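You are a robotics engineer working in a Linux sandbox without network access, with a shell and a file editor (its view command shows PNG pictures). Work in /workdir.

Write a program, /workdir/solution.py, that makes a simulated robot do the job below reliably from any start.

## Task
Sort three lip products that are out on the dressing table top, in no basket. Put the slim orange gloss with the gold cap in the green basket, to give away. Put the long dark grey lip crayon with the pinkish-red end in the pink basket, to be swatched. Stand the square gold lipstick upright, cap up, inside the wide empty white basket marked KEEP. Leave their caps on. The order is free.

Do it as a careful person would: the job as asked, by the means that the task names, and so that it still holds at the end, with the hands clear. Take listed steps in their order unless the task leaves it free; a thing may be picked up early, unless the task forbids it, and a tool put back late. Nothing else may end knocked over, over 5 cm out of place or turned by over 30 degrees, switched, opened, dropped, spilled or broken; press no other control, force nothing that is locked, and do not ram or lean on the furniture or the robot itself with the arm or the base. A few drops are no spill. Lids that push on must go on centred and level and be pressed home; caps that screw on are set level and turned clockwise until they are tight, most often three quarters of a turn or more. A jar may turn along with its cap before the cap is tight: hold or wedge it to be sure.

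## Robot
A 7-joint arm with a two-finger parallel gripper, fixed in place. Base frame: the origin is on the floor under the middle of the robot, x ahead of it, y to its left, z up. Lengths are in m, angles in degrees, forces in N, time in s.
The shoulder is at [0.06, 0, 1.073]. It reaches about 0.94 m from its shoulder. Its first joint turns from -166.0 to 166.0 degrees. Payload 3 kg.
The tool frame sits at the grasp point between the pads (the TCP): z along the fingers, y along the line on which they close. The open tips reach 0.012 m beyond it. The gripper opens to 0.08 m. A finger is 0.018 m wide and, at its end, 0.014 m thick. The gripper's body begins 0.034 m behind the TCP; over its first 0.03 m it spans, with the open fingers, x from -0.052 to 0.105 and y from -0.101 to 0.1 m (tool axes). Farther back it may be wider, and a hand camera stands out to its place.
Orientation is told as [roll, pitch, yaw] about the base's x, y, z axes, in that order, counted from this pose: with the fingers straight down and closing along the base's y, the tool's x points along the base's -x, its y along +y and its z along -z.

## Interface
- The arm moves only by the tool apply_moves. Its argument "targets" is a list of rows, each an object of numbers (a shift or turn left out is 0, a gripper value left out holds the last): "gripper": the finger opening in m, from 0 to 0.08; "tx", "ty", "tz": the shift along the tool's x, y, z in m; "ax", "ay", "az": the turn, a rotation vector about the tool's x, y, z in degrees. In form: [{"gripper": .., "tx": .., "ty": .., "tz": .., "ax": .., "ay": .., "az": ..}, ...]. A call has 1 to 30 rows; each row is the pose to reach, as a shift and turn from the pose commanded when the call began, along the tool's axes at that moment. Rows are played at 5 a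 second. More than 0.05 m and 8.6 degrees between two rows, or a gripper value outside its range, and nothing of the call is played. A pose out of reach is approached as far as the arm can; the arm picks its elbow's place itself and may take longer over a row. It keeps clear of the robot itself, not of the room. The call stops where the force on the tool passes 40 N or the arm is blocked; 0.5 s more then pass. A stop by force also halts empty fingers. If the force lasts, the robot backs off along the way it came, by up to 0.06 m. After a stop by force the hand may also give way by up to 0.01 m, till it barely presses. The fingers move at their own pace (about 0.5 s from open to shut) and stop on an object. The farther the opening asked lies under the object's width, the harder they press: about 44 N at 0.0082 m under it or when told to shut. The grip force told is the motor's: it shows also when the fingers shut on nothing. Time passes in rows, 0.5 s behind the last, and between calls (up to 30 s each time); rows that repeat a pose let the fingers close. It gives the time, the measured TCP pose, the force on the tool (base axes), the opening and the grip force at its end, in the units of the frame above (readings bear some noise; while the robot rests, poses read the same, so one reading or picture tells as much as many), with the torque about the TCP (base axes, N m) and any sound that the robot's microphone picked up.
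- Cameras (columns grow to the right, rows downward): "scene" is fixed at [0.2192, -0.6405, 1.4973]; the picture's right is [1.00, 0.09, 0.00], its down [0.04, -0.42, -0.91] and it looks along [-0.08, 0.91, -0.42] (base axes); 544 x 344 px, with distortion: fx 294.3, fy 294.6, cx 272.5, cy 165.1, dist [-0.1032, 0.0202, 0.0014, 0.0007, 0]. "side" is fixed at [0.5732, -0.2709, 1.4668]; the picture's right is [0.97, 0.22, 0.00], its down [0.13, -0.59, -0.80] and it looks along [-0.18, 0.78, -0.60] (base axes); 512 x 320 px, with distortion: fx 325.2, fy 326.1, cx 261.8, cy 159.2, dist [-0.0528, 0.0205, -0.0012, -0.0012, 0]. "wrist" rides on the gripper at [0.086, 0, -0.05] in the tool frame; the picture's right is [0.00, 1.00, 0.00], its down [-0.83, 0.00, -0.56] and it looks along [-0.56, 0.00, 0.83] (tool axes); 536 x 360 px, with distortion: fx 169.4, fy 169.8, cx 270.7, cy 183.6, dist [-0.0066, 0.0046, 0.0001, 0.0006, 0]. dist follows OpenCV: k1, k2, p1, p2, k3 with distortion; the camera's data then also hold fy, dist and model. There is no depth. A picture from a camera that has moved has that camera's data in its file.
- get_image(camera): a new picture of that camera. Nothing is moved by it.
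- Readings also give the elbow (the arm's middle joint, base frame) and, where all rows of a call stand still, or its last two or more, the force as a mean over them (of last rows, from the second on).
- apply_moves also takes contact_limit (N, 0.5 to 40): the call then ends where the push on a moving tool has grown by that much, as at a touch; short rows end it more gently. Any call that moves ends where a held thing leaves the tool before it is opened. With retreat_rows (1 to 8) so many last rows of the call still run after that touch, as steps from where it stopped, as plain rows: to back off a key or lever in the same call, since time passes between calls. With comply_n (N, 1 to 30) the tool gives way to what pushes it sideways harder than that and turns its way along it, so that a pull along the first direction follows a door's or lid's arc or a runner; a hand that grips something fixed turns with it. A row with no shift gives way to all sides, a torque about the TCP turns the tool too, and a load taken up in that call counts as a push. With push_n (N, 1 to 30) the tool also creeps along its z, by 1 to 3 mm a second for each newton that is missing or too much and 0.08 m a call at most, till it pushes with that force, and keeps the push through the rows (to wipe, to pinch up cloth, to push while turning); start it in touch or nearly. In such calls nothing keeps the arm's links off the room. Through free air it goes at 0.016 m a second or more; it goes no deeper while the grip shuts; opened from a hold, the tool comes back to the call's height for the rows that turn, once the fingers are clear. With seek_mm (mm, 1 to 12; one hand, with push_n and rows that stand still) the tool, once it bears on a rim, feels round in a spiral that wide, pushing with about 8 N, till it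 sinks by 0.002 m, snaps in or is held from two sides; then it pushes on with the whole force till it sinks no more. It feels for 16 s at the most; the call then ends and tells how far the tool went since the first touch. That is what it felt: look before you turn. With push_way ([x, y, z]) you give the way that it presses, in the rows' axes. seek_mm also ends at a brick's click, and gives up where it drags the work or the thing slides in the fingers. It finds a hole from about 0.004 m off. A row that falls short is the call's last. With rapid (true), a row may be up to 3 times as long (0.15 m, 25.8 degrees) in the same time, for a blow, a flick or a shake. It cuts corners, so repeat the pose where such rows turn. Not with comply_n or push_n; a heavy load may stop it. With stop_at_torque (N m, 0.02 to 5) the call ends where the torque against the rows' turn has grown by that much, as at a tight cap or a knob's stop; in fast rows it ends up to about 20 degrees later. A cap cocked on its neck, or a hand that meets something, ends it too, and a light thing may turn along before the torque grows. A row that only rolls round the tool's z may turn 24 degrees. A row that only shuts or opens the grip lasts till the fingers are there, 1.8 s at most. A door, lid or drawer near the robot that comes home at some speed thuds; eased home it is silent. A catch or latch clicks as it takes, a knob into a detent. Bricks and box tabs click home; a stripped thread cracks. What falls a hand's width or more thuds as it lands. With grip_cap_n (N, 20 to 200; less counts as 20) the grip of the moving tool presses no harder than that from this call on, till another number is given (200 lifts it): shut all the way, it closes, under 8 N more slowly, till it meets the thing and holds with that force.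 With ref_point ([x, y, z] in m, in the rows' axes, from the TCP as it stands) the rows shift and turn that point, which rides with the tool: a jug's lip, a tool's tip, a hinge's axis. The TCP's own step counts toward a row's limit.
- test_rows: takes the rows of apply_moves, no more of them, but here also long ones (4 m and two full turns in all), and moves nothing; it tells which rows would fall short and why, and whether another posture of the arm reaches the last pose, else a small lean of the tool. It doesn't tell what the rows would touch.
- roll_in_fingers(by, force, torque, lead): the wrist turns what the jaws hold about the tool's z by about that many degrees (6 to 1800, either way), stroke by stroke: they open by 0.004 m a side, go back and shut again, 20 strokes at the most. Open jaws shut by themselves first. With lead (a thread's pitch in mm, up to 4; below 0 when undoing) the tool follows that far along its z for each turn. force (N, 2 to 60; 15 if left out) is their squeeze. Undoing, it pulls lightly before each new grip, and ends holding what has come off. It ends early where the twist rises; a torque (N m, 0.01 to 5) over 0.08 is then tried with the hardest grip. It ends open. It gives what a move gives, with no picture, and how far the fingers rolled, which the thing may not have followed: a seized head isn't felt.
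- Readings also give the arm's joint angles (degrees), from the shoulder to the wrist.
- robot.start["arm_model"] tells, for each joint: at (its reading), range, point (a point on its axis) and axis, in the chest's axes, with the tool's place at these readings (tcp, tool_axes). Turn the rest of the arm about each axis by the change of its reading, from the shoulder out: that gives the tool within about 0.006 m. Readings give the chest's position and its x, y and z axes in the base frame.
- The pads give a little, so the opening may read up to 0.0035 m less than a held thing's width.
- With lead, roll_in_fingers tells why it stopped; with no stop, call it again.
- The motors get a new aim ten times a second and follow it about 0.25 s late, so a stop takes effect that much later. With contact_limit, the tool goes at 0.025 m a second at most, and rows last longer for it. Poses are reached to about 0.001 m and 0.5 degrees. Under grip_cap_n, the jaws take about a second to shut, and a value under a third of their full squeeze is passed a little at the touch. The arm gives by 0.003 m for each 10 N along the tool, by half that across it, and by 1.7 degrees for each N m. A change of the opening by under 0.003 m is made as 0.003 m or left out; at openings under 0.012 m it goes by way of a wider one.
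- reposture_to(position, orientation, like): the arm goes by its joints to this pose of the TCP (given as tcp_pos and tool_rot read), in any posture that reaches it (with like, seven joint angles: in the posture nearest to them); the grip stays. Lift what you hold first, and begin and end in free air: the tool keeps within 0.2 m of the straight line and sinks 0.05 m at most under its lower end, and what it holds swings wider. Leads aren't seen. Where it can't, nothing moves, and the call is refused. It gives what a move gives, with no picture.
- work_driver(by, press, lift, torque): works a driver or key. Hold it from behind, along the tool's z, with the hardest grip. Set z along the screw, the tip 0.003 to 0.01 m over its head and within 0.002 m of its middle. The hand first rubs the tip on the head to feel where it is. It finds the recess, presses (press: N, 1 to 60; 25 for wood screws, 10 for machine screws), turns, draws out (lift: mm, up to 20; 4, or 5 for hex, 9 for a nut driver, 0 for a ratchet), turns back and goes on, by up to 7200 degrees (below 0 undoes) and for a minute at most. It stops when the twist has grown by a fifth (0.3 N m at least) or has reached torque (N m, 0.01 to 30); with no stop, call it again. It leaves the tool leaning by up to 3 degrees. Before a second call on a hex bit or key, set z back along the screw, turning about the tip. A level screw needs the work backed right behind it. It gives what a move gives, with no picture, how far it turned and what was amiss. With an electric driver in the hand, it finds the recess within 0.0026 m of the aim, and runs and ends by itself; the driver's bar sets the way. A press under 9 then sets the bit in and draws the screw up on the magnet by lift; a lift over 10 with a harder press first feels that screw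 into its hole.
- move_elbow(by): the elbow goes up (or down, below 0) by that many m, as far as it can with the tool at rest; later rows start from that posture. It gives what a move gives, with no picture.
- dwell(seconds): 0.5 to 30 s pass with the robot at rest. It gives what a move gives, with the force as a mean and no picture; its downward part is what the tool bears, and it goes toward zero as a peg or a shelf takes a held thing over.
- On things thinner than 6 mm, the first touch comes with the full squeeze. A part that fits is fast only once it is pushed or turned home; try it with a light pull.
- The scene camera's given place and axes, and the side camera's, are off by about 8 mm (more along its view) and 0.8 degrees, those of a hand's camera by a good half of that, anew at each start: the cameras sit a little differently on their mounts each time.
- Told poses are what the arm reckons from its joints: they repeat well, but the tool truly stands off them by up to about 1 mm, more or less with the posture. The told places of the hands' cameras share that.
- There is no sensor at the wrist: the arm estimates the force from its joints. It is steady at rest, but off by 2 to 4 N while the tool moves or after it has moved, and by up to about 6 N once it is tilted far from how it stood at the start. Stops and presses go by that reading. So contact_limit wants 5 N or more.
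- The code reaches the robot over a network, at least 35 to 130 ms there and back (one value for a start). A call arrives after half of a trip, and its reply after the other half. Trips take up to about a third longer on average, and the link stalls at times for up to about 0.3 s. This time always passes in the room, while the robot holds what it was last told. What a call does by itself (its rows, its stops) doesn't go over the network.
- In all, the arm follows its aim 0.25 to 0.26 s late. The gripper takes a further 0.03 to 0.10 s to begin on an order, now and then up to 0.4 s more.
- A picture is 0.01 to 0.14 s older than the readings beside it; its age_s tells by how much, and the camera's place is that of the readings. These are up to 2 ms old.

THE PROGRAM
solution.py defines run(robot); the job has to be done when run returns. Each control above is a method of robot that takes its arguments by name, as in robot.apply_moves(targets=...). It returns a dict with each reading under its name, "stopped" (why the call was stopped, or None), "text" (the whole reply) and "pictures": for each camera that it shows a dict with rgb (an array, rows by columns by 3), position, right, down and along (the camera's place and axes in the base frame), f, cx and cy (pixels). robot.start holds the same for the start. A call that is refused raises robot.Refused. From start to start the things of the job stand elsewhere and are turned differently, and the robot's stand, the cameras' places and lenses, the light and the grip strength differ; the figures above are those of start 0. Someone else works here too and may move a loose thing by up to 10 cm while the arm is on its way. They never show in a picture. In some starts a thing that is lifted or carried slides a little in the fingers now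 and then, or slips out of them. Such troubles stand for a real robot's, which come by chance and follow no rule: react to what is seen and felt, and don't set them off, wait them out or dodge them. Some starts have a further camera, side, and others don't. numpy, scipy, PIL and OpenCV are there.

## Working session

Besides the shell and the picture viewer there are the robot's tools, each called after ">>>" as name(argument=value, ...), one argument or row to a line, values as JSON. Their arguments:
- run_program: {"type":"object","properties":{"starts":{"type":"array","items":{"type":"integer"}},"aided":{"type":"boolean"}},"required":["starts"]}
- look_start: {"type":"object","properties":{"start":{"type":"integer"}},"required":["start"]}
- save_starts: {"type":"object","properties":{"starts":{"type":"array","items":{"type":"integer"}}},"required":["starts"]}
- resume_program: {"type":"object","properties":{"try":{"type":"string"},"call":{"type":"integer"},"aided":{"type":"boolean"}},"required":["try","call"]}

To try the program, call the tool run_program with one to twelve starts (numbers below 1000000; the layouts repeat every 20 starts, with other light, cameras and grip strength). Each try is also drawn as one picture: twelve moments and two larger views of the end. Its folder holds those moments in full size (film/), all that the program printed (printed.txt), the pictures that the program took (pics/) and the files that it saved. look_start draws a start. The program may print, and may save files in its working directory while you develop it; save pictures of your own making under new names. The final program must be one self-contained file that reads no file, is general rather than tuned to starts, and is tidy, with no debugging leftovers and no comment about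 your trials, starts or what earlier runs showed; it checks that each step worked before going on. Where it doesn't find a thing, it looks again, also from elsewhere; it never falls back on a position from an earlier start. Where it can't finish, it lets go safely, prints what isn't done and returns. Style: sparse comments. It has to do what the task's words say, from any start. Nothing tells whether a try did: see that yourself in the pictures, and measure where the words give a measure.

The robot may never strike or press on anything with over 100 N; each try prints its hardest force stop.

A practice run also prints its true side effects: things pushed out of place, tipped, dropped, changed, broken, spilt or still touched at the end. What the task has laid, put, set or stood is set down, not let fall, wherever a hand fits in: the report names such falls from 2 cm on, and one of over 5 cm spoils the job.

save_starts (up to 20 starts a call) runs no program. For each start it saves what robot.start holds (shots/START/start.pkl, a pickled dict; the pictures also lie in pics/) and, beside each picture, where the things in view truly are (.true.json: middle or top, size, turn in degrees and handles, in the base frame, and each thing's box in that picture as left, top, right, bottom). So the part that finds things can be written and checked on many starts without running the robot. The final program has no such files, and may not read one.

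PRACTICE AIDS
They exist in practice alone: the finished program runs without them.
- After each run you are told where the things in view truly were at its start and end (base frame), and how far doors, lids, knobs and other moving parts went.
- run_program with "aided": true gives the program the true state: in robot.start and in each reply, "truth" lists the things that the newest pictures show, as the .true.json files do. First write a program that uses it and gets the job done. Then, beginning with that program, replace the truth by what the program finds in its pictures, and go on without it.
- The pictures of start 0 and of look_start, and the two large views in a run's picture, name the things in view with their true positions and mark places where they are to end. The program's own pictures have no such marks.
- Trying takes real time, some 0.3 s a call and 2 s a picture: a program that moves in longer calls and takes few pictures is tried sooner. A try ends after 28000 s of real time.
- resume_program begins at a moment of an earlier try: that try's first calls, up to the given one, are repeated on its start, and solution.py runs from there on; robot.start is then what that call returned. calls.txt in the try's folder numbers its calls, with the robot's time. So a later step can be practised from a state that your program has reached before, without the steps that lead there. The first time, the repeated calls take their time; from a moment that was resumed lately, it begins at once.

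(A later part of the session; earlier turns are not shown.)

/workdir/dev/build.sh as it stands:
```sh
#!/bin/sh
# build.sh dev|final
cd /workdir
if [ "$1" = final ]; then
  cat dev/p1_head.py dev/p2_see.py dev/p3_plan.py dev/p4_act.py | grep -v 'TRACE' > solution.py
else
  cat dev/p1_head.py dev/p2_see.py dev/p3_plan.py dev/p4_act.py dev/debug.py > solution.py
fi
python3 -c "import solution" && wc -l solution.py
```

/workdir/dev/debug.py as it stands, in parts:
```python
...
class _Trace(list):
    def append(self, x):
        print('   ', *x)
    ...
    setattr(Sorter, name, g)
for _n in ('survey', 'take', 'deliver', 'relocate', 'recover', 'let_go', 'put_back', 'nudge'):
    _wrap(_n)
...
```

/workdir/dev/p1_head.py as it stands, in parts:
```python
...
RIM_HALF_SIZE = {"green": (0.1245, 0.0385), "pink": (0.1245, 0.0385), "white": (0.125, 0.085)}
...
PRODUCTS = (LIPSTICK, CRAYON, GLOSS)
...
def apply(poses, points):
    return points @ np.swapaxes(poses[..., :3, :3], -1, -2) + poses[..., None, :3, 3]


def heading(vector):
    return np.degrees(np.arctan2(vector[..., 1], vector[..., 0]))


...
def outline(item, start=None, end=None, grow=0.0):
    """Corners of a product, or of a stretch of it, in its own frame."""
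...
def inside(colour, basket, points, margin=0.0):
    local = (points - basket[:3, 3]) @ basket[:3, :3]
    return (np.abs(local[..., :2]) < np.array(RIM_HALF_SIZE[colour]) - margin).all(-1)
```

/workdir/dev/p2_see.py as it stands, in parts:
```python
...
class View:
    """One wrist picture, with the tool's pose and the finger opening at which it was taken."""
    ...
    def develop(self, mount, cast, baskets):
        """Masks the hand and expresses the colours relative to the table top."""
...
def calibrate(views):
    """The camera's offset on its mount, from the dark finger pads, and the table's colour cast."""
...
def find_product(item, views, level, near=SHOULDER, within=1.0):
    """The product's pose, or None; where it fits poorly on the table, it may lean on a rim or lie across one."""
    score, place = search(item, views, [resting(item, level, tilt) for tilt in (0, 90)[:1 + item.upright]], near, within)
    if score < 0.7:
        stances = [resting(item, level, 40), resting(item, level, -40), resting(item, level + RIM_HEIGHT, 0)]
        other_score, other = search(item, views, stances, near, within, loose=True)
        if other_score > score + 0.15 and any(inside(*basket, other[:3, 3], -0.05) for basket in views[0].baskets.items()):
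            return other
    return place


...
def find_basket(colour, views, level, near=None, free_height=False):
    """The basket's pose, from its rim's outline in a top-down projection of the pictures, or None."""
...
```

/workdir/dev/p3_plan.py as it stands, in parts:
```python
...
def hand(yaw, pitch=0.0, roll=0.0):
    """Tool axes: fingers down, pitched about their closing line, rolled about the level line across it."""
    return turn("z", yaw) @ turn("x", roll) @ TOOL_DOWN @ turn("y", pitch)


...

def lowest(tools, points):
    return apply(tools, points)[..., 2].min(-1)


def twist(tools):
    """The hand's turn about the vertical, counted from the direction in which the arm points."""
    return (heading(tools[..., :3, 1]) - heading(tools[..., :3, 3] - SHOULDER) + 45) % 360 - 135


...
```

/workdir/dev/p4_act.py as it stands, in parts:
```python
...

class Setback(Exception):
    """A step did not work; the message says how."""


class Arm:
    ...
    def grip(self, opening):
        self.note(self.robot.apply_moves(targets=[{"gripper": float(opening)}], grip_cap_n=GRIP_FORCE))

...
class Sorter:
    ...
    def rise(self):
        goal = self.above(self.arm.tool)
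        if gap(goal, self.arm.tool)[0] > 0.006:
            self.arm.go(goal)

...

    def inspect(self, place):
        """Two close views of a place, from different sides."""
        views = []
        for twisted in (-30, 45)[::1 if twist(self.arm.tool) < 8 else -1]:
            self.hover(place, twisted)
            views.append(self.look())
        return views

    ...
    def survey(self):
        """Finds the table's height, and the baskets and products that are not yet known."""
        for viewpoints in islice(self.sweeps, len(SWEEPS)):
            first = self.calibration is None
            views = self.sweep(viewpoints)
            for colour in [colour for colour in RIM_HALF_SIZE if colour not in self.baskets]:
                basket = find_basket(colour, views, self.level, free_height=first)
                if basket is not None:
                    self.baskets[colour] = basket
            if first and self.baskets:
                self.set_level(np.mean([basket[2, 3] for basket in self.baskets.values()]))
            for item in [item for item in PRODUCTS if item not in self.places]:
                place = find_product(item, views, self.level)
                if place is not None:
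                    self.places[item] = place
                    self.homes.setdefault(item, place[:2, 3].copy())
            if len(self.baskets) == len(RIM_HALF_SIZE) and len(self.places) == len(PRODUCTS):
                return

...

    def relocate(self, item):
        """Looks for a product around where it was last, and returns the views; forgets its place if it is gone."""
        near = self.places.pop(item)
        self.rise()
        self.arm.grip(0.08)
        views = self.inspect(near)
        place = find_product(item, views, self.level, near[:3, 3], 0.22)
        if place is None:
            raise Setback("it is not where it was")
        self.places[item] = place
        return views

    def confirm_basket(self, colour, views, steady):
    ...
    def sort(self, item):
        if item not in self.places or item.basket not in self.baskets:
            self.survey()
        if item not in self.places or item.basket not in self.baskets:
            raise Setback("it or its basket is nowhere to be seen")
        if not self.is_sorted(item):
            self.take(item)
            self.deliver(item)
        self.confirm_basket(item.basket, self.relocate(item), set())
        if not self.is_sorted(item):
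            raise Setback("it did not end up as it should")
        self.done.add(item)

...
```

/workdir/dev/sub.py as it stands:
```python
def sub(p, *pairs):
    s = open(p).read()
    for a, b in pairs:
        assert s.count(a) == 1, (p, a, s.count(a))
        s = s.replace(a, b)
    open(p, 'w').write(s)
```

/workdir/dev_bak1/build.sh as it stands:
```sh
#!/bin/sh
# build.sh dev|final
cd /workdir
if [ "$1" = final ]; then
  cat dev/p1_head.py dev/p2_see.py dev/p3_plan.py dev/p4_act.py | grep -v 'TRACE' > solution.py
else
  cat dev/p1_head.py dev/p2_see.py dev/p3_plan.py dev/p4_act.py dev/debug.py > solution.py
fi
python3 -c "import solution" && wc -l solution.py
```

```bash
cd /workdir && cat > dev/replay.py <<'E'
"""views from an unaided run's pics (open fingers assumed)"""
import sys, json, glob, time
TRACE = []
exec(''.join(open(f'dev/{p}.py').read() for p in ('p1_head', 'p2_see', 'p3_plan')))
from PIL import Image
import pickle
np.set_printoptions(precision=3, suppress=True, linewidth=220)
_D = pickle.load(open(sorted(glob.glob('runs/026_*/log.pkl'))[0], 'rb'))['log'][0]
_v = View(_D['picture'], _D['tool'], 0.08)
MOUNT = np.linalg.inv(_D['tool']) @ _v.told
def load(run, n, opening=0.08):
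    p = json.load(open(f'runs/{run}/pics/{n:03d}_wrist.json')); p['rgb'] = np.array(Image.open(f'runs/{run}/pics/{n:03d}_wrist.png').convert('RGB'))
    v = View(p, np.eye(4), opening); v.tool = v.told @ np.linalg.inv(MOUNT)
    return v
def numbers(run): return sorted(int(f.split('/')[-1][:3]) for f in glob.glob(f'runs/{run}/pics/*_wrist.png'))[1:]
if __name__ == '__main__':
    run = sys.argv[1]; ns = numbers(run)
    vs = [load(run, n) for n in ns[:6]]; cal = calibrate(vs); B = {}
    vs = [v.develop(*cal, B) for v in vs]
    for c in RIM_HALF_SIZE: B[c] = find_basket(c, vs, 0.75)
    it = PRODUCTS[int(sys.argv[2])]; near = np.array([*map(float, sys.argv[3].split(',')), 0.76])
    for a in sys.argv[4:]:
        TRACE.clear(); vs = [load(run, int(n)).develop(*cal, B) for n in a.split(',')]
        p = find_product(it, vs, 0.75, near, 0.22)
        print(a, None if p is None else (p[:3, 3], p[:3, 0]))
        for t in TRACE: print('   ', *t)
E
python dev/replay.py 027_start303 1 0.071,0.753 82,85
python - <<'E'
import json,glob,numpy as np
tall={}
for s in range(20):
    for f in glob.glob(f'/workdir/shots/{s}/pics/*true.json'):
        for t in json.load(open(f))['things']:
            if 'foot_top_z' in t and t['foot_top_z'][1]>0.88:
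                d=np.hypot(t['centre'][0]-0.06,t['centre'][1])
                if d<1.15: tall.setdefault(t['name'],[]).append((round(d,2),t['foot_top_z'][1],tuple(t['size'])))
for k,v in tall.items(): print(k,min(v),len(v))
E
```

```text
82,85 (array([0.121, 0.783, 0.707]), array([ 0.02 ,  0.395, -0.918]))
    dark grey lip crayon -0.45 0.97 False [0.071 0.758 0.757] [-1.   -0.08  0.  ] -1.0
    dark grey lip crayon -0.45 0.97 False [0.071 0.758 0.757] [-1.   -0.08  0.  ] -1.0
    dark grey lip crayon 0.27 0.84 True [0.26  0.806 0.802] [ 0.58  0.51 -0.64] 0.62
    dark grey lip crayon 0.0 0.95 True [0.291 0.803 0.803] [ 0.99  0.07 -0.14] 0.15
    dark grey lip crayon 0.42 0.93 True [0.121 0.783 0.707] [ 0.02  0.39 -0.92] 0.26
    dark grey lip crayon 0.0 0.78 True [0.071 0.833 0.572] [-0.13 -0.38  0.92] -0.02
```

```bash
cd /workdir && cat dev/sub.py && python - <<'E'
import sys; sys.path.insert(0,'dev')
from sub import sub
sub('dev/p2_see.py',
('''        if other_score > score + 0.15 and any(inside(*basket, other[:3, 3], -0.05) for basket in views[0].baskets.items()):
            return other
''','''        if (other_score > score + 0.15 and lowest(other, outline(item)) > level - 0.012
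                and any(inside(*basket, other[:3, 3], -0.05) for basket in views[0].baskets.items())):
            return other
'''))
sub('dev/p3_plan.py',
('''def lowest(tools, points):
    return apply(tools, points)[..., 2].min(-1)


''',''))
sub('dev/p1_head.py',
('''def heading(vector):''','''def lowest(poses, points):
    return apply(poses, points)[..., 2].min(-1)


def heading(vector):'''))
sub('dev/p4_act.py',
('''

class Setback(Exception):''','''# Twists of the hand that bring its camera to the near side of a place, and to the far side.
NEAR_SIDE, FAR_SIDE = (-30, 45), (105, 165)


class Setback(Exception):'''),
('''    def inspect(self, place):
        """Two close views of a place, from different sides."""
        views = []
        for twisted in (-30, 45)[::1 if twist(self.arm.tool) < 8 else -1]:
''','''    def inspect(self, place, twists=NEAR_SIDE):
        """Close views of a place, one for each twist of the hand."""
        views = []
        for twisted in sorted(twists, key=lambda twisted: abs(twisted - twist(self.arm.tool))):
'''),
('''                    self.places[item] = place
                    self.homes.setdefault(item, place[:2, 3].copy())
''','''                    self.places[item] = place
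'''),
('''    def relocate(self, item):
        """Looks for a product around where it was last, and returns the views; forgets its place if it is gone."""
        near = self.places.pop(item)
        self.rise()
        self.arm.grip(0.08)
        views = self.inspect(near)
        place = find_product(item, views, self.level, near[:3, 3], 0.22)
        if place is None:
            raise Setback("it is not where it was")
        self.places[item] = place
        return views
''','''    def seek(self, item, near):
        """Looks for a product around a place, also behind a basket's wall; returns the views that show it, or None."""
        self.rise()
        self.arm.grip(0.08)
        for twists in (NEAR_SIDE, FAR_SIDE):
            views = self.inspect(near, twists)
            place = find_product(item, views, self.level, near[:3, 3], 0.22)
            if place is not None:
                self.places[item] = place
                return views
        return None

    def relocate(self, item):
        """Finds a product around where it was last, and returns the views; forgets its place if it is gone."""
        views = self.seek(item, self.places.pop(item))
        if views is None:
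            raise Setback("it is not where it was")
        return views
'''),
('''            self.survey()
        if item not in self.places or item.basket not in self.baskets:
            raise Setback("it or its basket is nowhere to be seen")
''','''            self.survey()
        for colour in sorted(self.baskets, key=lambda colour: colour != item.basket):
            if item not in self.places:
                self.seek(item, self.baskets[colour])
        if item not in self.places or item.basket not in self.baskets:
            raise Setback("it or its basket is nowhere to be seen")
        self.homes.setdefault(item, self.places[item][:2, 3].copy())
'''))
E
sed -i "s/'relocate', 'recover'/'relocate', 'seek', 'recover'/" dev/debug.py; dev/build.sh dev; grep -n -B4 -A4 "NEAR_SIDE, FAR_SIDE = " solution.py; python dev/replay.py 027_start303 1 0.071,0.753 82,85
```

```text
def sub(p, *pairs):
    s = open(p).read()
    for a, b in pairs:
        assert s.count(a) == 1, (p, a, s.count(a))
        s = s.replace(a, b)
    open(p, 'w').write(s)
1154 solution.py
706-           (46, 0.66, 0.27, -15, -10), (33, 0.62, 0.24, 50, 10), (18, 0.66, 0.27, 0, 15)),
707-          ((100, 0.6, 0.27, 20, 0), (80, 0.55, 0.24, 30, 15), (58, 0.68, 0.27, -20, -10),
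708-           (42, 0.55, 0.24, -35, 15), (25, 0.6, 0.27, 25, -5), (5, 0.6, 0.27, -20, 10)))
709-# Twists of the hand that bring its camera to the near side of a place, and to the far side.
710:NEAR_SIDE, FAR_SIDE = (-30, 45), (105, 165)
711-
712-
713-class Setback(Exception):
714-    """A step did not work; the message says how."""
82,85 None
    dark grey lip crayon -0.45 0.97 False [0.071 0.758 0.757] [-1.   -0.08  0.  ] -1.0
    dark grey lip crayon -0.45 0.97 False [0.071 0.758 0.757] [-1.   -0.08  0.  ] -1.0
    dark grey lip crayon 0.27 0.84 True [0.26  0.806 0.802] [ 0.58  0.51 -0.64] 0.62
    dark grey lip crayon 0.0 0.95 True [0.291 0.803 0.803] [ 0.99  0.07 -0.14] 0.15
    dark grey lip crayon 0.42 0.93 True [0.121 0.783 0.707] [ 0.02  0.39 -0.92] 0.26
    dark grey lip crayon 0.0 0.78 True [0.071 0.833 0.572] [-0.13 -0.38  0.92] -0.02
```

View /workdir/runs/027_start307/film.png

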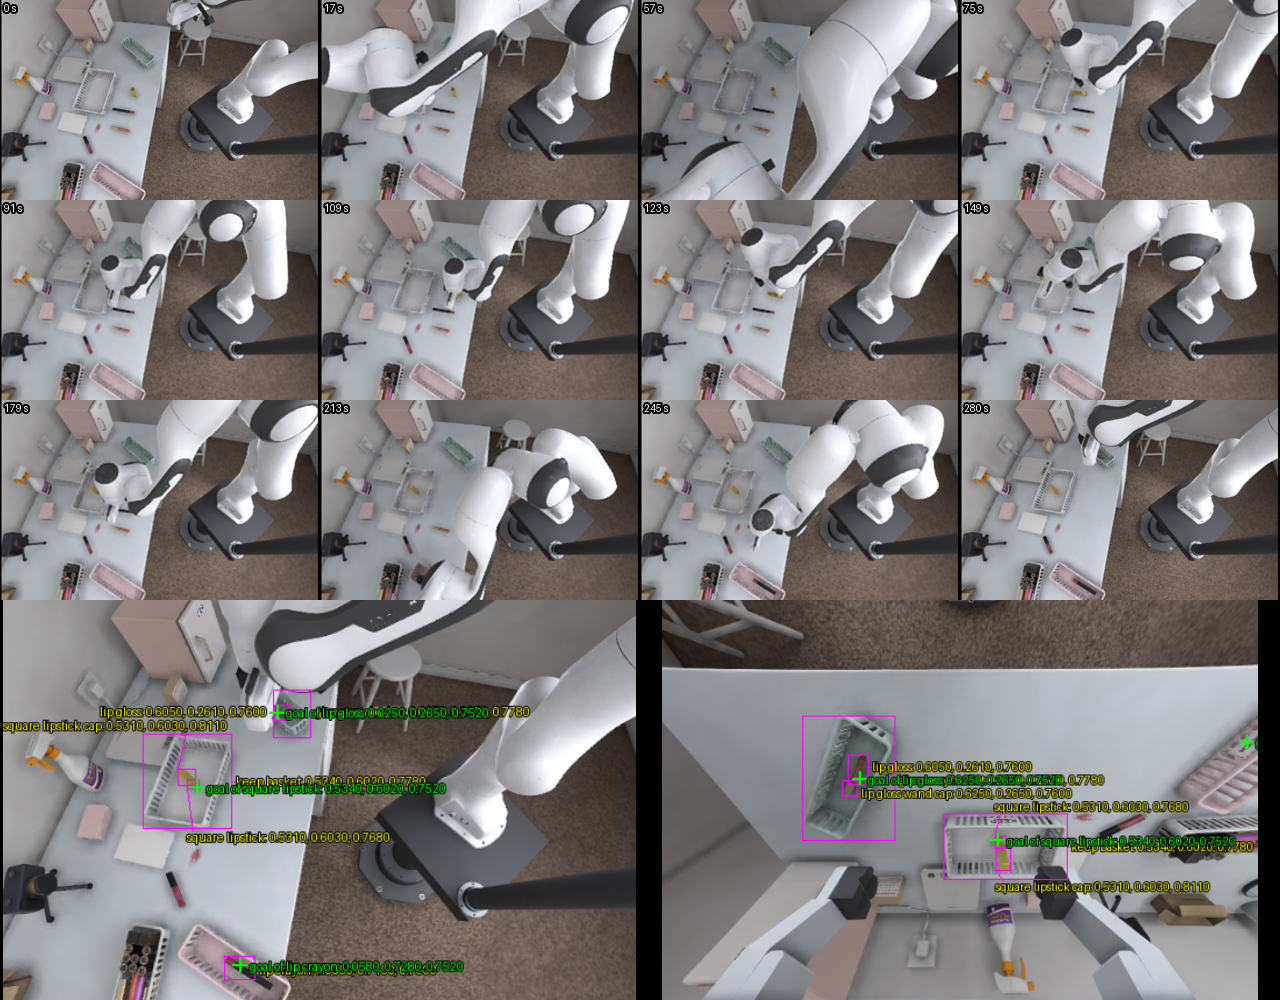

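```bash
cd /workdir && python - <<'E'
import json,glob,numpy as np
names={}
for s in range(20):
    for f in glob.glob(f'/workdir/shots/{s}/pics/*true.json'):
        for t in json.load(open(f))['things']:
            names.setdefault(t['name'],[]).append((s,t))
for k,v in names.items():
    print(k,len(v),str(v[0])[:250])
E
cat dev/layouts.json | head -c 1200
```

```text
lip gloss 60 (0, {'name': 'lip gloss', 'centre': [0.259, 0.653, 0.757], 'size': [0.015, 0.015, 0.07], 'yaw': -47.0, 'tilt': 90, 'foot_top_z': [0.749, 0.766], 'box': [310, 211, 324, 224]})
lip crayon 60 (0, {'name': 'lip crayon', 'centre': [0.345, 0.6, 0.757], 'size': [0.014, 0.014, 0.118], 'yaw': -45.0, 'tilt': 90, 'foot_top_z': [0.749, 0.766], 'box': [286, 226, 303, 240]})
to swatch basket 78 (0, {'name': 'to swatch basket', 'top': [-0.019, 0.881, 0.752], 'size': [0.233, 0.061], 'yaw': 120.0})
square lipstick 60 (0, {'name': 'square lipstick', 'centre': [0.389, 0.502, 0.765], 'size': [0.02, 0.02, 0.031], 'yaw': -45.0, 'tilt': 0, 'foot_top_z': [0.75, 0.781], 'box': [267, 240, 274, 249]})
keep basket 66 (0, {'name': 'keep basket', 'top': [0.529, 0.671, 0.752], 'size': [0.234, 0.154], 'yaw': -45.0})
give away basket 69 (1, {'name': 'give away basket', 'top': [0.635, 0.413, 0.752], 'size': [0.233, 0.061], 'yaw': -141.0})
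square lipstick cap 48 (1, {'name': 'square lipstick cap', 'centre': [0.424, 0.538, 0.809], 'size': [0.02, 0.02, 0.055], 'yaw': -45.0, 'tilt': 0, 'foot_top_z': [0.781, 0.836], 'box': [395, 138, 429, 163]})
lip crayon cap 36 (4, {'name': 'lip crayon cap', 'centre': [0.408, 0.593, 0.757], 'size': [0.014, 0.014, 0.048], 'yaw': -45.0, 'tilt': 90, 'foot_top_z': [0.749, 0.766], 'box': [355, 187, 370, 203]})
lip gloss wand cap 36 (4, {'name': 'lip gloss wand cap', 'centre': [0.309, 0.632, 0.757], 'size': [0.015, 0.015, 0.086], 'yaw': -47.0, 'tilt': 90, 'foot_top_z': [0.749, 0.766], 'box': [394, 157, 409, 173]})
round liquid lipstick 6 (7, {'name': 'round liquid lipstick', 'centre': [0.281, 0.774, 0.758], 'size': [0.017, 0.017, 0.066], 'yaw': -94.0, 'tilt': 90, 'foot_top_z': [0.748, 0.768], 'box': [390, 153, 409, 178]})
{"0": {"lip gloss": {"name": "lip gloss", "centre": [0.259, 0.653, 0.757], "size": [0.015, 0.015, 0.07], "yaw": -47.0, "tilt": 90, "foot_top_z": [0.749, 0.766], "box": [297, 183, 307, 190]}, "lip crayon": {"name": "lip crayon", "centre": [0.345, 0.6, 0.757], "size": [0.014, 0.014, 0.118], "yaw": -45.0, "tilt": 90, "foot_top_z": [0.749, 0.766], "box": [312, 190, 324, 198]}, "to swatch basket": {"name": "to swatch basket", "top": [-0.019, 0.881, 0.752], "size": [0.233, 0.061], "yaw": 120.0}, "square lipstick": {"name": "square lipstick", "centre": [0.389, 0.502, 0.765], "size": [0.02, 0.02, 0.031], "yaw": -45.0, "tilt": 0, "foot_top_z": [0.75, 0.781], "box": [329, 200, 335, 206]}, "keep basket": {"name": "keep basket", "top": [0.529, 0.671, 0.752], "size": [0.234, 0.154], "yaw": -45.0}, "give away basket": {"name": "give away basket", "centre": [0.696, 0.327, 0.778], "size": [0.255, 0.083, 0.056], "yaw": 19.0, "tilt": 0, "foot_top_z": [0.75, 0.806], "handles": [[0.578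, 0.286, 0.804], [0.813, 0.368, 0.804]]}, "square lipstick cap": {"name": "square lipstick cap", "centre": [0.389, 0.502, 0.809], "size": [0.02, 0.02, 0.055], "yaw": -45.0, "tilt": 0, "foot_top_z": [0.781, 0.836]}, "lip 
```

```bash
cd /workdir && python - <<'E'
import json,numpy as np,cv2
from PIL import Image
tiles=[]
for s in (0,3,6,7,9,12):
    p=json.load(open(f'shots/{s}/pics/000_scene.json')); im=cv2.imread(f'shots/{s}/pics/000_scene.png'); im=cv2.resize(im,None,fx=1.4,fy=1.4)
    R=np.array([p['right'],p['down'],p['along']])
    for r,c in ((0.86,(0,0,255)),(1.0,(255,0,0))):
        a=np.radians(np.arange(0,115,1)); P=np.c_[0.06+r*np.cos(a),r*np.sin(a),0*a+0.75]
        L=(P-p['position'])@R.T
        px,_=cv2.projectPoints(L,np.zeros(3),np.zeros(3),np.array([[p['f'],0,p['cx']],[0,p.get('fy',p['f']),p['cy']],[0,0,1]]),np.array(p['dist'],float))
        cv2.polylines(im,[(px*1.4).astype('i4')],False,c,1)
    tiles.append(cv2.resize(im,(760,480)))
cv2.imwrite('/tmp/a.png',np.vstack([np.hstack(tiles[i:i+2]) for i in (0,2,4)]))
E
```

```text
(no output)
```

View /tmp/a.png

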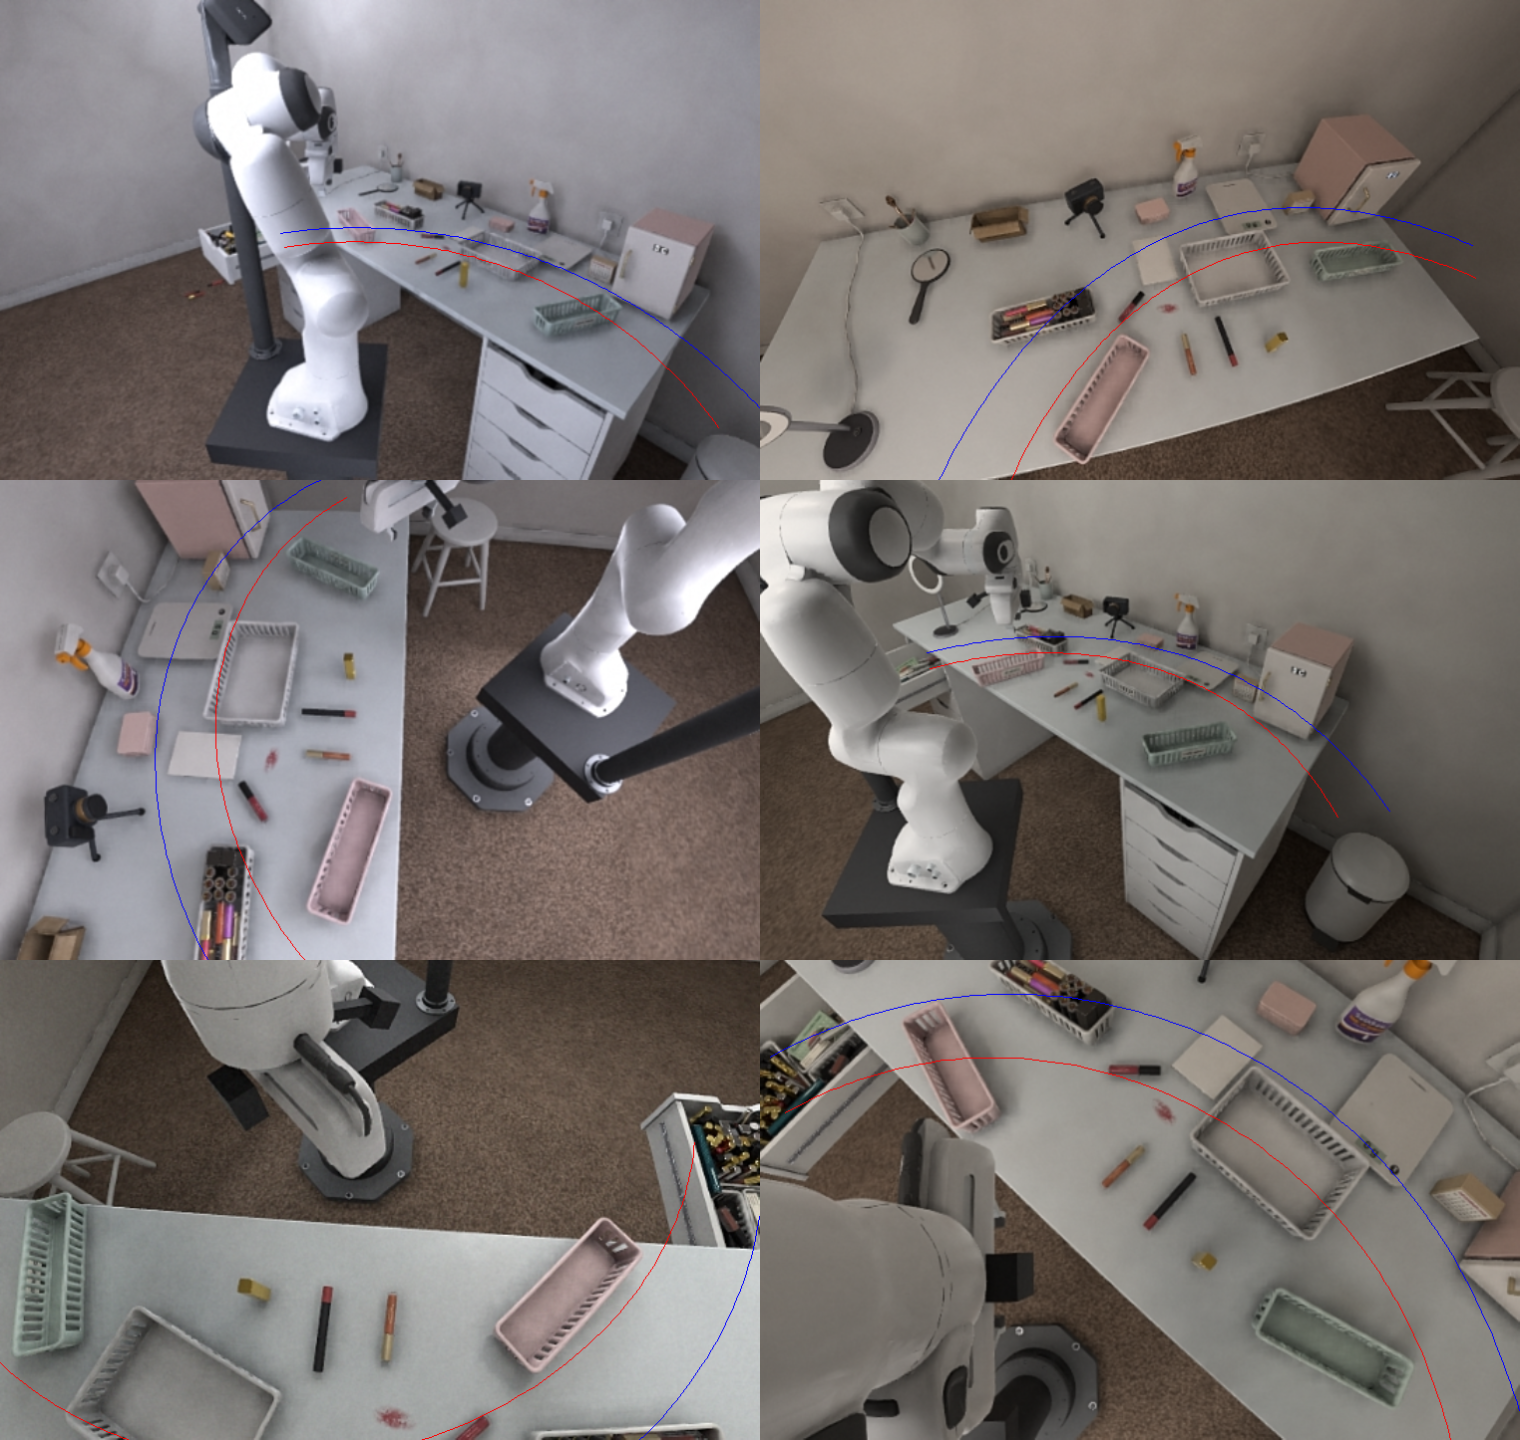

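>>> run_program(
  starts=[303],
  aided=true,
)

```text
start 303: the program ran to its end; ended at 199 s after 95 calls; force stops 0; side effects: none; picture: runs/028_start303/film.png
truly, at the start (base frame, m): lip gloss middle [0.259, 0.653, 0.757], turned -47.0 degrees; give away basket top [0.74, 0.372, 0.752], turned -49.0 degrees; lip crayon middle [0.345, 0.6, 0.757], turned -45.0 degrees; to swatch basket top [0.092, 0.774, 0.752], turned 2.0 degrees; square lipstick middle [0.389, 0.502, 0.765], turned -45.0 degrees; keep basket top [0.529, 0.671, 0.752], turned -45.0 degrees; square lipstick cap middle [0.389, 0.502, 0.809], turned -45.0 degrees; give away basket middle [0.74, 0.372, 0.778], turned -49.0 degrees
truly, at the end (base frame, m): lip gloss middle [0.733, 0.377, 0.76], turned 41.0 degrees; give away basket top [0.739, 0.371, 0.752], turned -49.0 degrees; lip crayon middle [0.068, 0.77, 0.76], turned 90.0 degrees; to swatch basket top [0.092, 0.773, 0.752], turned 2.0 degrees; square lipstick middle [0.513, 0.655, 0.768], turned -106.0 degrees; keep basket top [0.529, 0.671, 0.752], turned -45.0 degrees; square lipstick cap middle [0.513, 0.655, 0.811], turned -106.0 degrees; lip gloss wand cap middle [0.72, 0.392, 0.76], turned 41.0 degrees; give away basket middle [0.739, 0.371, 0.778], turned -49.0 degrees; keep basket middle [0.529, 0.671, 0.778], turned -45.0 degrees
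truly, parts that move: cooler door turns from 0 (shut) to 115 (open) degrees: 0 at the start, 0 to 0 on the way, 0 at the end; right unit top drawer slides from 0 (shut) to 400 (open) mm: 0 at the start, 0 to 0 on the way, 0 at the end; parcel scale tare button slides from 0 (shut) to 2 (open) mm: -0 at the start, -0 to -0 on the way, -0 at the end; lipstick carton flap turns from 0 (shut) to 170 (open) degrees: -0 at the start, -0 to -0 on the way, -0 at the end; lipstick carton flap turns from 0 (shut) to 170 (open) degrees: -0 at the start, -0 to -0 on the way, -0 at the end; lipstick twist barrel turns from 0 (shut) to 360 (open) degrees: -0 at the start, -0 to -0 on the way, -0 at the end; make-up remover spray trigger turns from 0 (shut) to 20 (open) degrees: -0 at the start, -0 to -0 on the way, -0 at the end; lipstick carton flap turns from 0 (shut) to 170 (open) degrees: -0 at the start, -0 to -0 on the way, -0 at the end
no setbacks  cpu 53
```

>>> resume_program(
  try="027_start303",
  call=69,
  aided=true,
)

```text
start 303: the program ran to its end; ended at 436 s after 136 calls; force stops 0; side effects: none; picture: runs/029_start303/film.png
truly, at the start (base frame, m): lip gloss middle [0.259, 0.653, 0.757], turned -47.0 degrees; give away basket top [0.74, 0.372, 0.752], turned -49.0 degrees; lip crayon middle [0.345, 0.6, 0.757], turned -45.0 degrees; to swatch basket top [0.092, 0.774, 0.752], turned 2.0 degrees; square lipstick middle [0.389, 0.502, 0.765], turned -45.0 degrees; keep basket top [0.529, 0.671, 0.752], turned -45.0 degrees; square lipstick cap middle [0.389, 0.502, 0.809], turned -45.0 degrees; give away basket middle [0.74, 0.372, 0.778], turned -49.0 degrees
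truly, at the end (base frame, m): lip gloss middle [0.72, 0.385, 0.76], turned 42.0 degrees; give away basket top [0.739, 0.371, 0.752], turned -49.0 degrees; lip crayon middle [0.071, 0.753, 0.76], turned -84.0 degrees; to swatch basket top [0.092, 0.773, 0.752], turned 2.0 degrees; square lipstick middle [0.514, 0.655, 0.768], turned -105.0 degrees; keep basket top [0.529, 0.671, 0.752], turned -45.0 degrees; square lipstick cap middle [0.514, 0.655, 0.811], turned -105.0 degrees; lip gloss wand cap middle [0.707, 0.4, 0.76], turned 42.0 degrees; give away basket middle [0.739, 0.371, 0.778], turned -49.0 degrees; keep basket middle [0.529, 0.671, 0.778], turned -45.0 degrees
truly, parts that move: cooler door turns from 0 (shut) to 115 (open) degrees: 0 at the start, 0 to 0 on the way, 0 at the end; right unit top drawer slides from 0 (shut) to 400 (open) mm: 0 at the start, 0 to 0 on the way, 0 at the end; parcel scale tare button slides from 0 (shut) to 2 (open) mm: -0 at the start, -0 to -0 on the way, -0 at the end; lipstick carton flap turns from 0 (shut) to 170 (open) degrees: -0 at the start, -0 to -0 on the way, -0 at the end; lipstick carton flap turns from 0 (shut) to 170 (open) degrees: -0 at the start, -0 to -0 on the way, -0 at the end; make-up remover spray trigger turns from 0 (shut) to 20 (open) degrees: -0 at the start, -0 to -0 on the way, -0 at the end; lipstick carton flap turns from 0 (shut) to 170 (open) degrees: -0 at the start, -0 to -0 on the way, -0 at the end; lipstick twist barrel turns from 0 (shut) to 360 (open) degrees: -0 at the start, -0 to -0 on the way, -0 at the end
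no setbacks  cpu 123
```

```bash
cd /workdir && grep -v "^[0-9]* apply" runs/029_start303/trace.txt | sed -n 1,75p | cut -c1-150
cat > dev/hook_far.py <<'E'

NEAR_SIDE, FAR_SIDE = FAR_SIDE, NEAR_SIDE
E
dev/build.sh dev; cat dev/hook_far.py >> solution.py
```

```text
>> survey
4 picture 0
7 picture 1
10 picture 2
13 picture 3
16 picture 4
19 picture 5
    green 1.37 0.73 0.66
    pink 1.34 0.76 0.77
    white 0.67 0.66 0.8
    level 0.7487
    square gold lipstick 0.83 0.98 False [0.515 0.655 0.792] [ 0. -0.  1.] -0.62
    square gold lipstick 0.83 0.98 False [0.515 0.655 0.792] [0. 0. 1.] -0.62
    square gold lipstick 0.83 0.98 False [0.515 0.655 0.792] [0. 0. 1.] -0.62
    square gold lipstick 0.83 0.98 False [0.515 0.655 0.792] [0. 0. 1.] -0.62
    dark grey lip crayon -0.08 0.94 False [0.339 0.843 0.756] [ 1.   -0.02  0.  ] 0.71
    dark grey lip crayon -0.07 0.94 False [0.339 0.843 0.756] [ 1.   -0.03  0.  ] 0.72
    dark grey lip crayon -0.57 0.9 False [0.34  0.806 0.756] [-0.16  0.99  0.  ] -1.0
    dark grey lip crayon -0.57 0.9 False [0.341 0.806 0.756] [-0.15  0.99  0.  ] -1.0
    dark grey lip crayon 0.71 0.18 True [0.183 0.957 0.797] [ 0.85  0.02 -0.53] -0.36
    dark grey lip crayon 0.69 0.11 True [0.184 0.954 0.8  ] [ 0.76 -0.65 -0.02] 1.0
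    dark grey lip crayon -0.02 0.9 True [0.321 0.823 0.775] [ 0.26  0.67 -0.7 ] -0.59
    dark grey lip crayon 0.39 0.9 True [0.326 0.854 0.743] [ 0.7   0.46 -0.54] 0.63
    orange gloss 0.51 0.99 False [0.267 0.661 0.756] [0.74 0.67 0.  ] -1.0
    orange gloss 0.51 0.99 False [0.267 0.661 0.756] [0.74 0.68 0.  ] -1.0
    orange gloss 0.49 1.01 False [0.266 0.659 0.756] [0.74 0.67 0.  ] -1.0
    orange gloss 0.49 1.01 False [0.265 0.659 0.756] [0.74 0.68 0.  ] -1.0
23 picture 6
26 picture 7
29 picture 8
32 picture 9
35 picture 10
38 picture 11
    dark grey lip crayon -0.16 0.94 False [0.339 0.842 0.756] [ 1.   -0.06  0.  ] 0.3
    dark grey lip crayon -0.16 0.94 False [0.339 0.842 0.756] [ 1.   -0.06  0.  ] 0.31
    dark grey lip crayon -0.16 0.94 False [0.339 0.842 0.756] [ 1.   -0.06  0.  ] 0.3
    dark grey lip crayon -0.16 0.94 False [0.339 0.842 0.756] [ 1.   -0.06  0.  ] 0.3
    dark grey lip crayon -0.05 0.83 True [0.319 0.827 0.771] [ 0.38  0.66 -0.65] -0.39
    dark grey lip crayon 0.1 0.69 True [0.288 0.904 0.701] [-0.09  0.73 -0.68] 0.54
    dark grey lip crayon 0.37 0.86 True [0.332 0.858 0.741] [-0.28 -0.7   0.66] -0.25
    dark grey lip crayon -0.42 0.92 True [-0.24   0.894  0.8  ] [-0.42  0.68 -0.61] -0.38
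>> relocate square gold lipstick
>> seek square gold lipstick 
42 picture 12
45 picture 13
    square gold lipstick 0.86 0.95 False [0.514 0.655 0.792] [0. 0. 1.] -0.1
    square gold lipstick 0.86 0.95 False [0.514 0.655 0.792] [0. 0. 1.] -0.1
    square gold lipstick 0.31 0.82 False [0.521 0.689 0.759] [-0.2  -0.98  0.  ] -0.31
    square gold lipstick 0.28 0.77 False [0.54  0.679 0.759] [-0.74 -0.68  0.  ] -0.39
    confirm white 0.62 [0.0018 0.0209]
>> survey
49 picture 14
52 picture 15
55 picture 16
58 picture 17
61 picture 18
64 picture 19
    dark grey lip crayon -0.1 0.94 False [0.339 0.842 0.756] [ 1.   -0.04  0.  ] 0.59
    dark grey lip crayon -0.1 0.94 False [0.339 0.842 0.756] [ 1.   -0.05  0.  ] 0.59
    dark grey lip crayon -0.58 0.89 False [0.339 0.804 0.756] [-0.19  0.98  0.  ] -1.0
    dark grey lip crayon -0.58 0.89 False [0.339 0.804 0.756] [-0.19  0.98  0.  ] -1.0
    dark grey lip crayon 0.7 0.16 True [0.182 0.964 0.793] [ 0.83  0.07 -0.55] -0.33
    dark grey lip crayon 0.52 0.87 True [0.328 0.859 0.738] [-0.14 -0.69  0.71] -0.7
    dark grey lip crayon 0.66 0.11 True [0.184 0.951 0.802] [ 0.73 -0.68  0.01] 1.0
    dark grey lip crayon -0.03 0.91 True [0.32  0.822 0.776] [ 0.26  0.67 -0.7 ] -0.6
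68 picture 20
71 picture 21
74 picture 22
77 picture 23
80 picture 24
83 picture 25
    dark grey lip crayon -0.17 0.93 False [0.34  0.842 0.756] [ 1.   -0.06  0.  ] 0.33
    dark grey lip crayon -0.17 0.93 False [0.34  0.842 0.756] [ 1.   -0.06  0.  ] 0.34
    dark grey lip crayon -0.17 0.93 False [0.34  0.842 0.756] [ 1.   -0.06  0.  ] 0.33
    dark grey lip crayon -0.63 0.9 False [0.332 0.804 0.756] [-0.26  0.97  0.  ] -1.0
1154 solution.py
```

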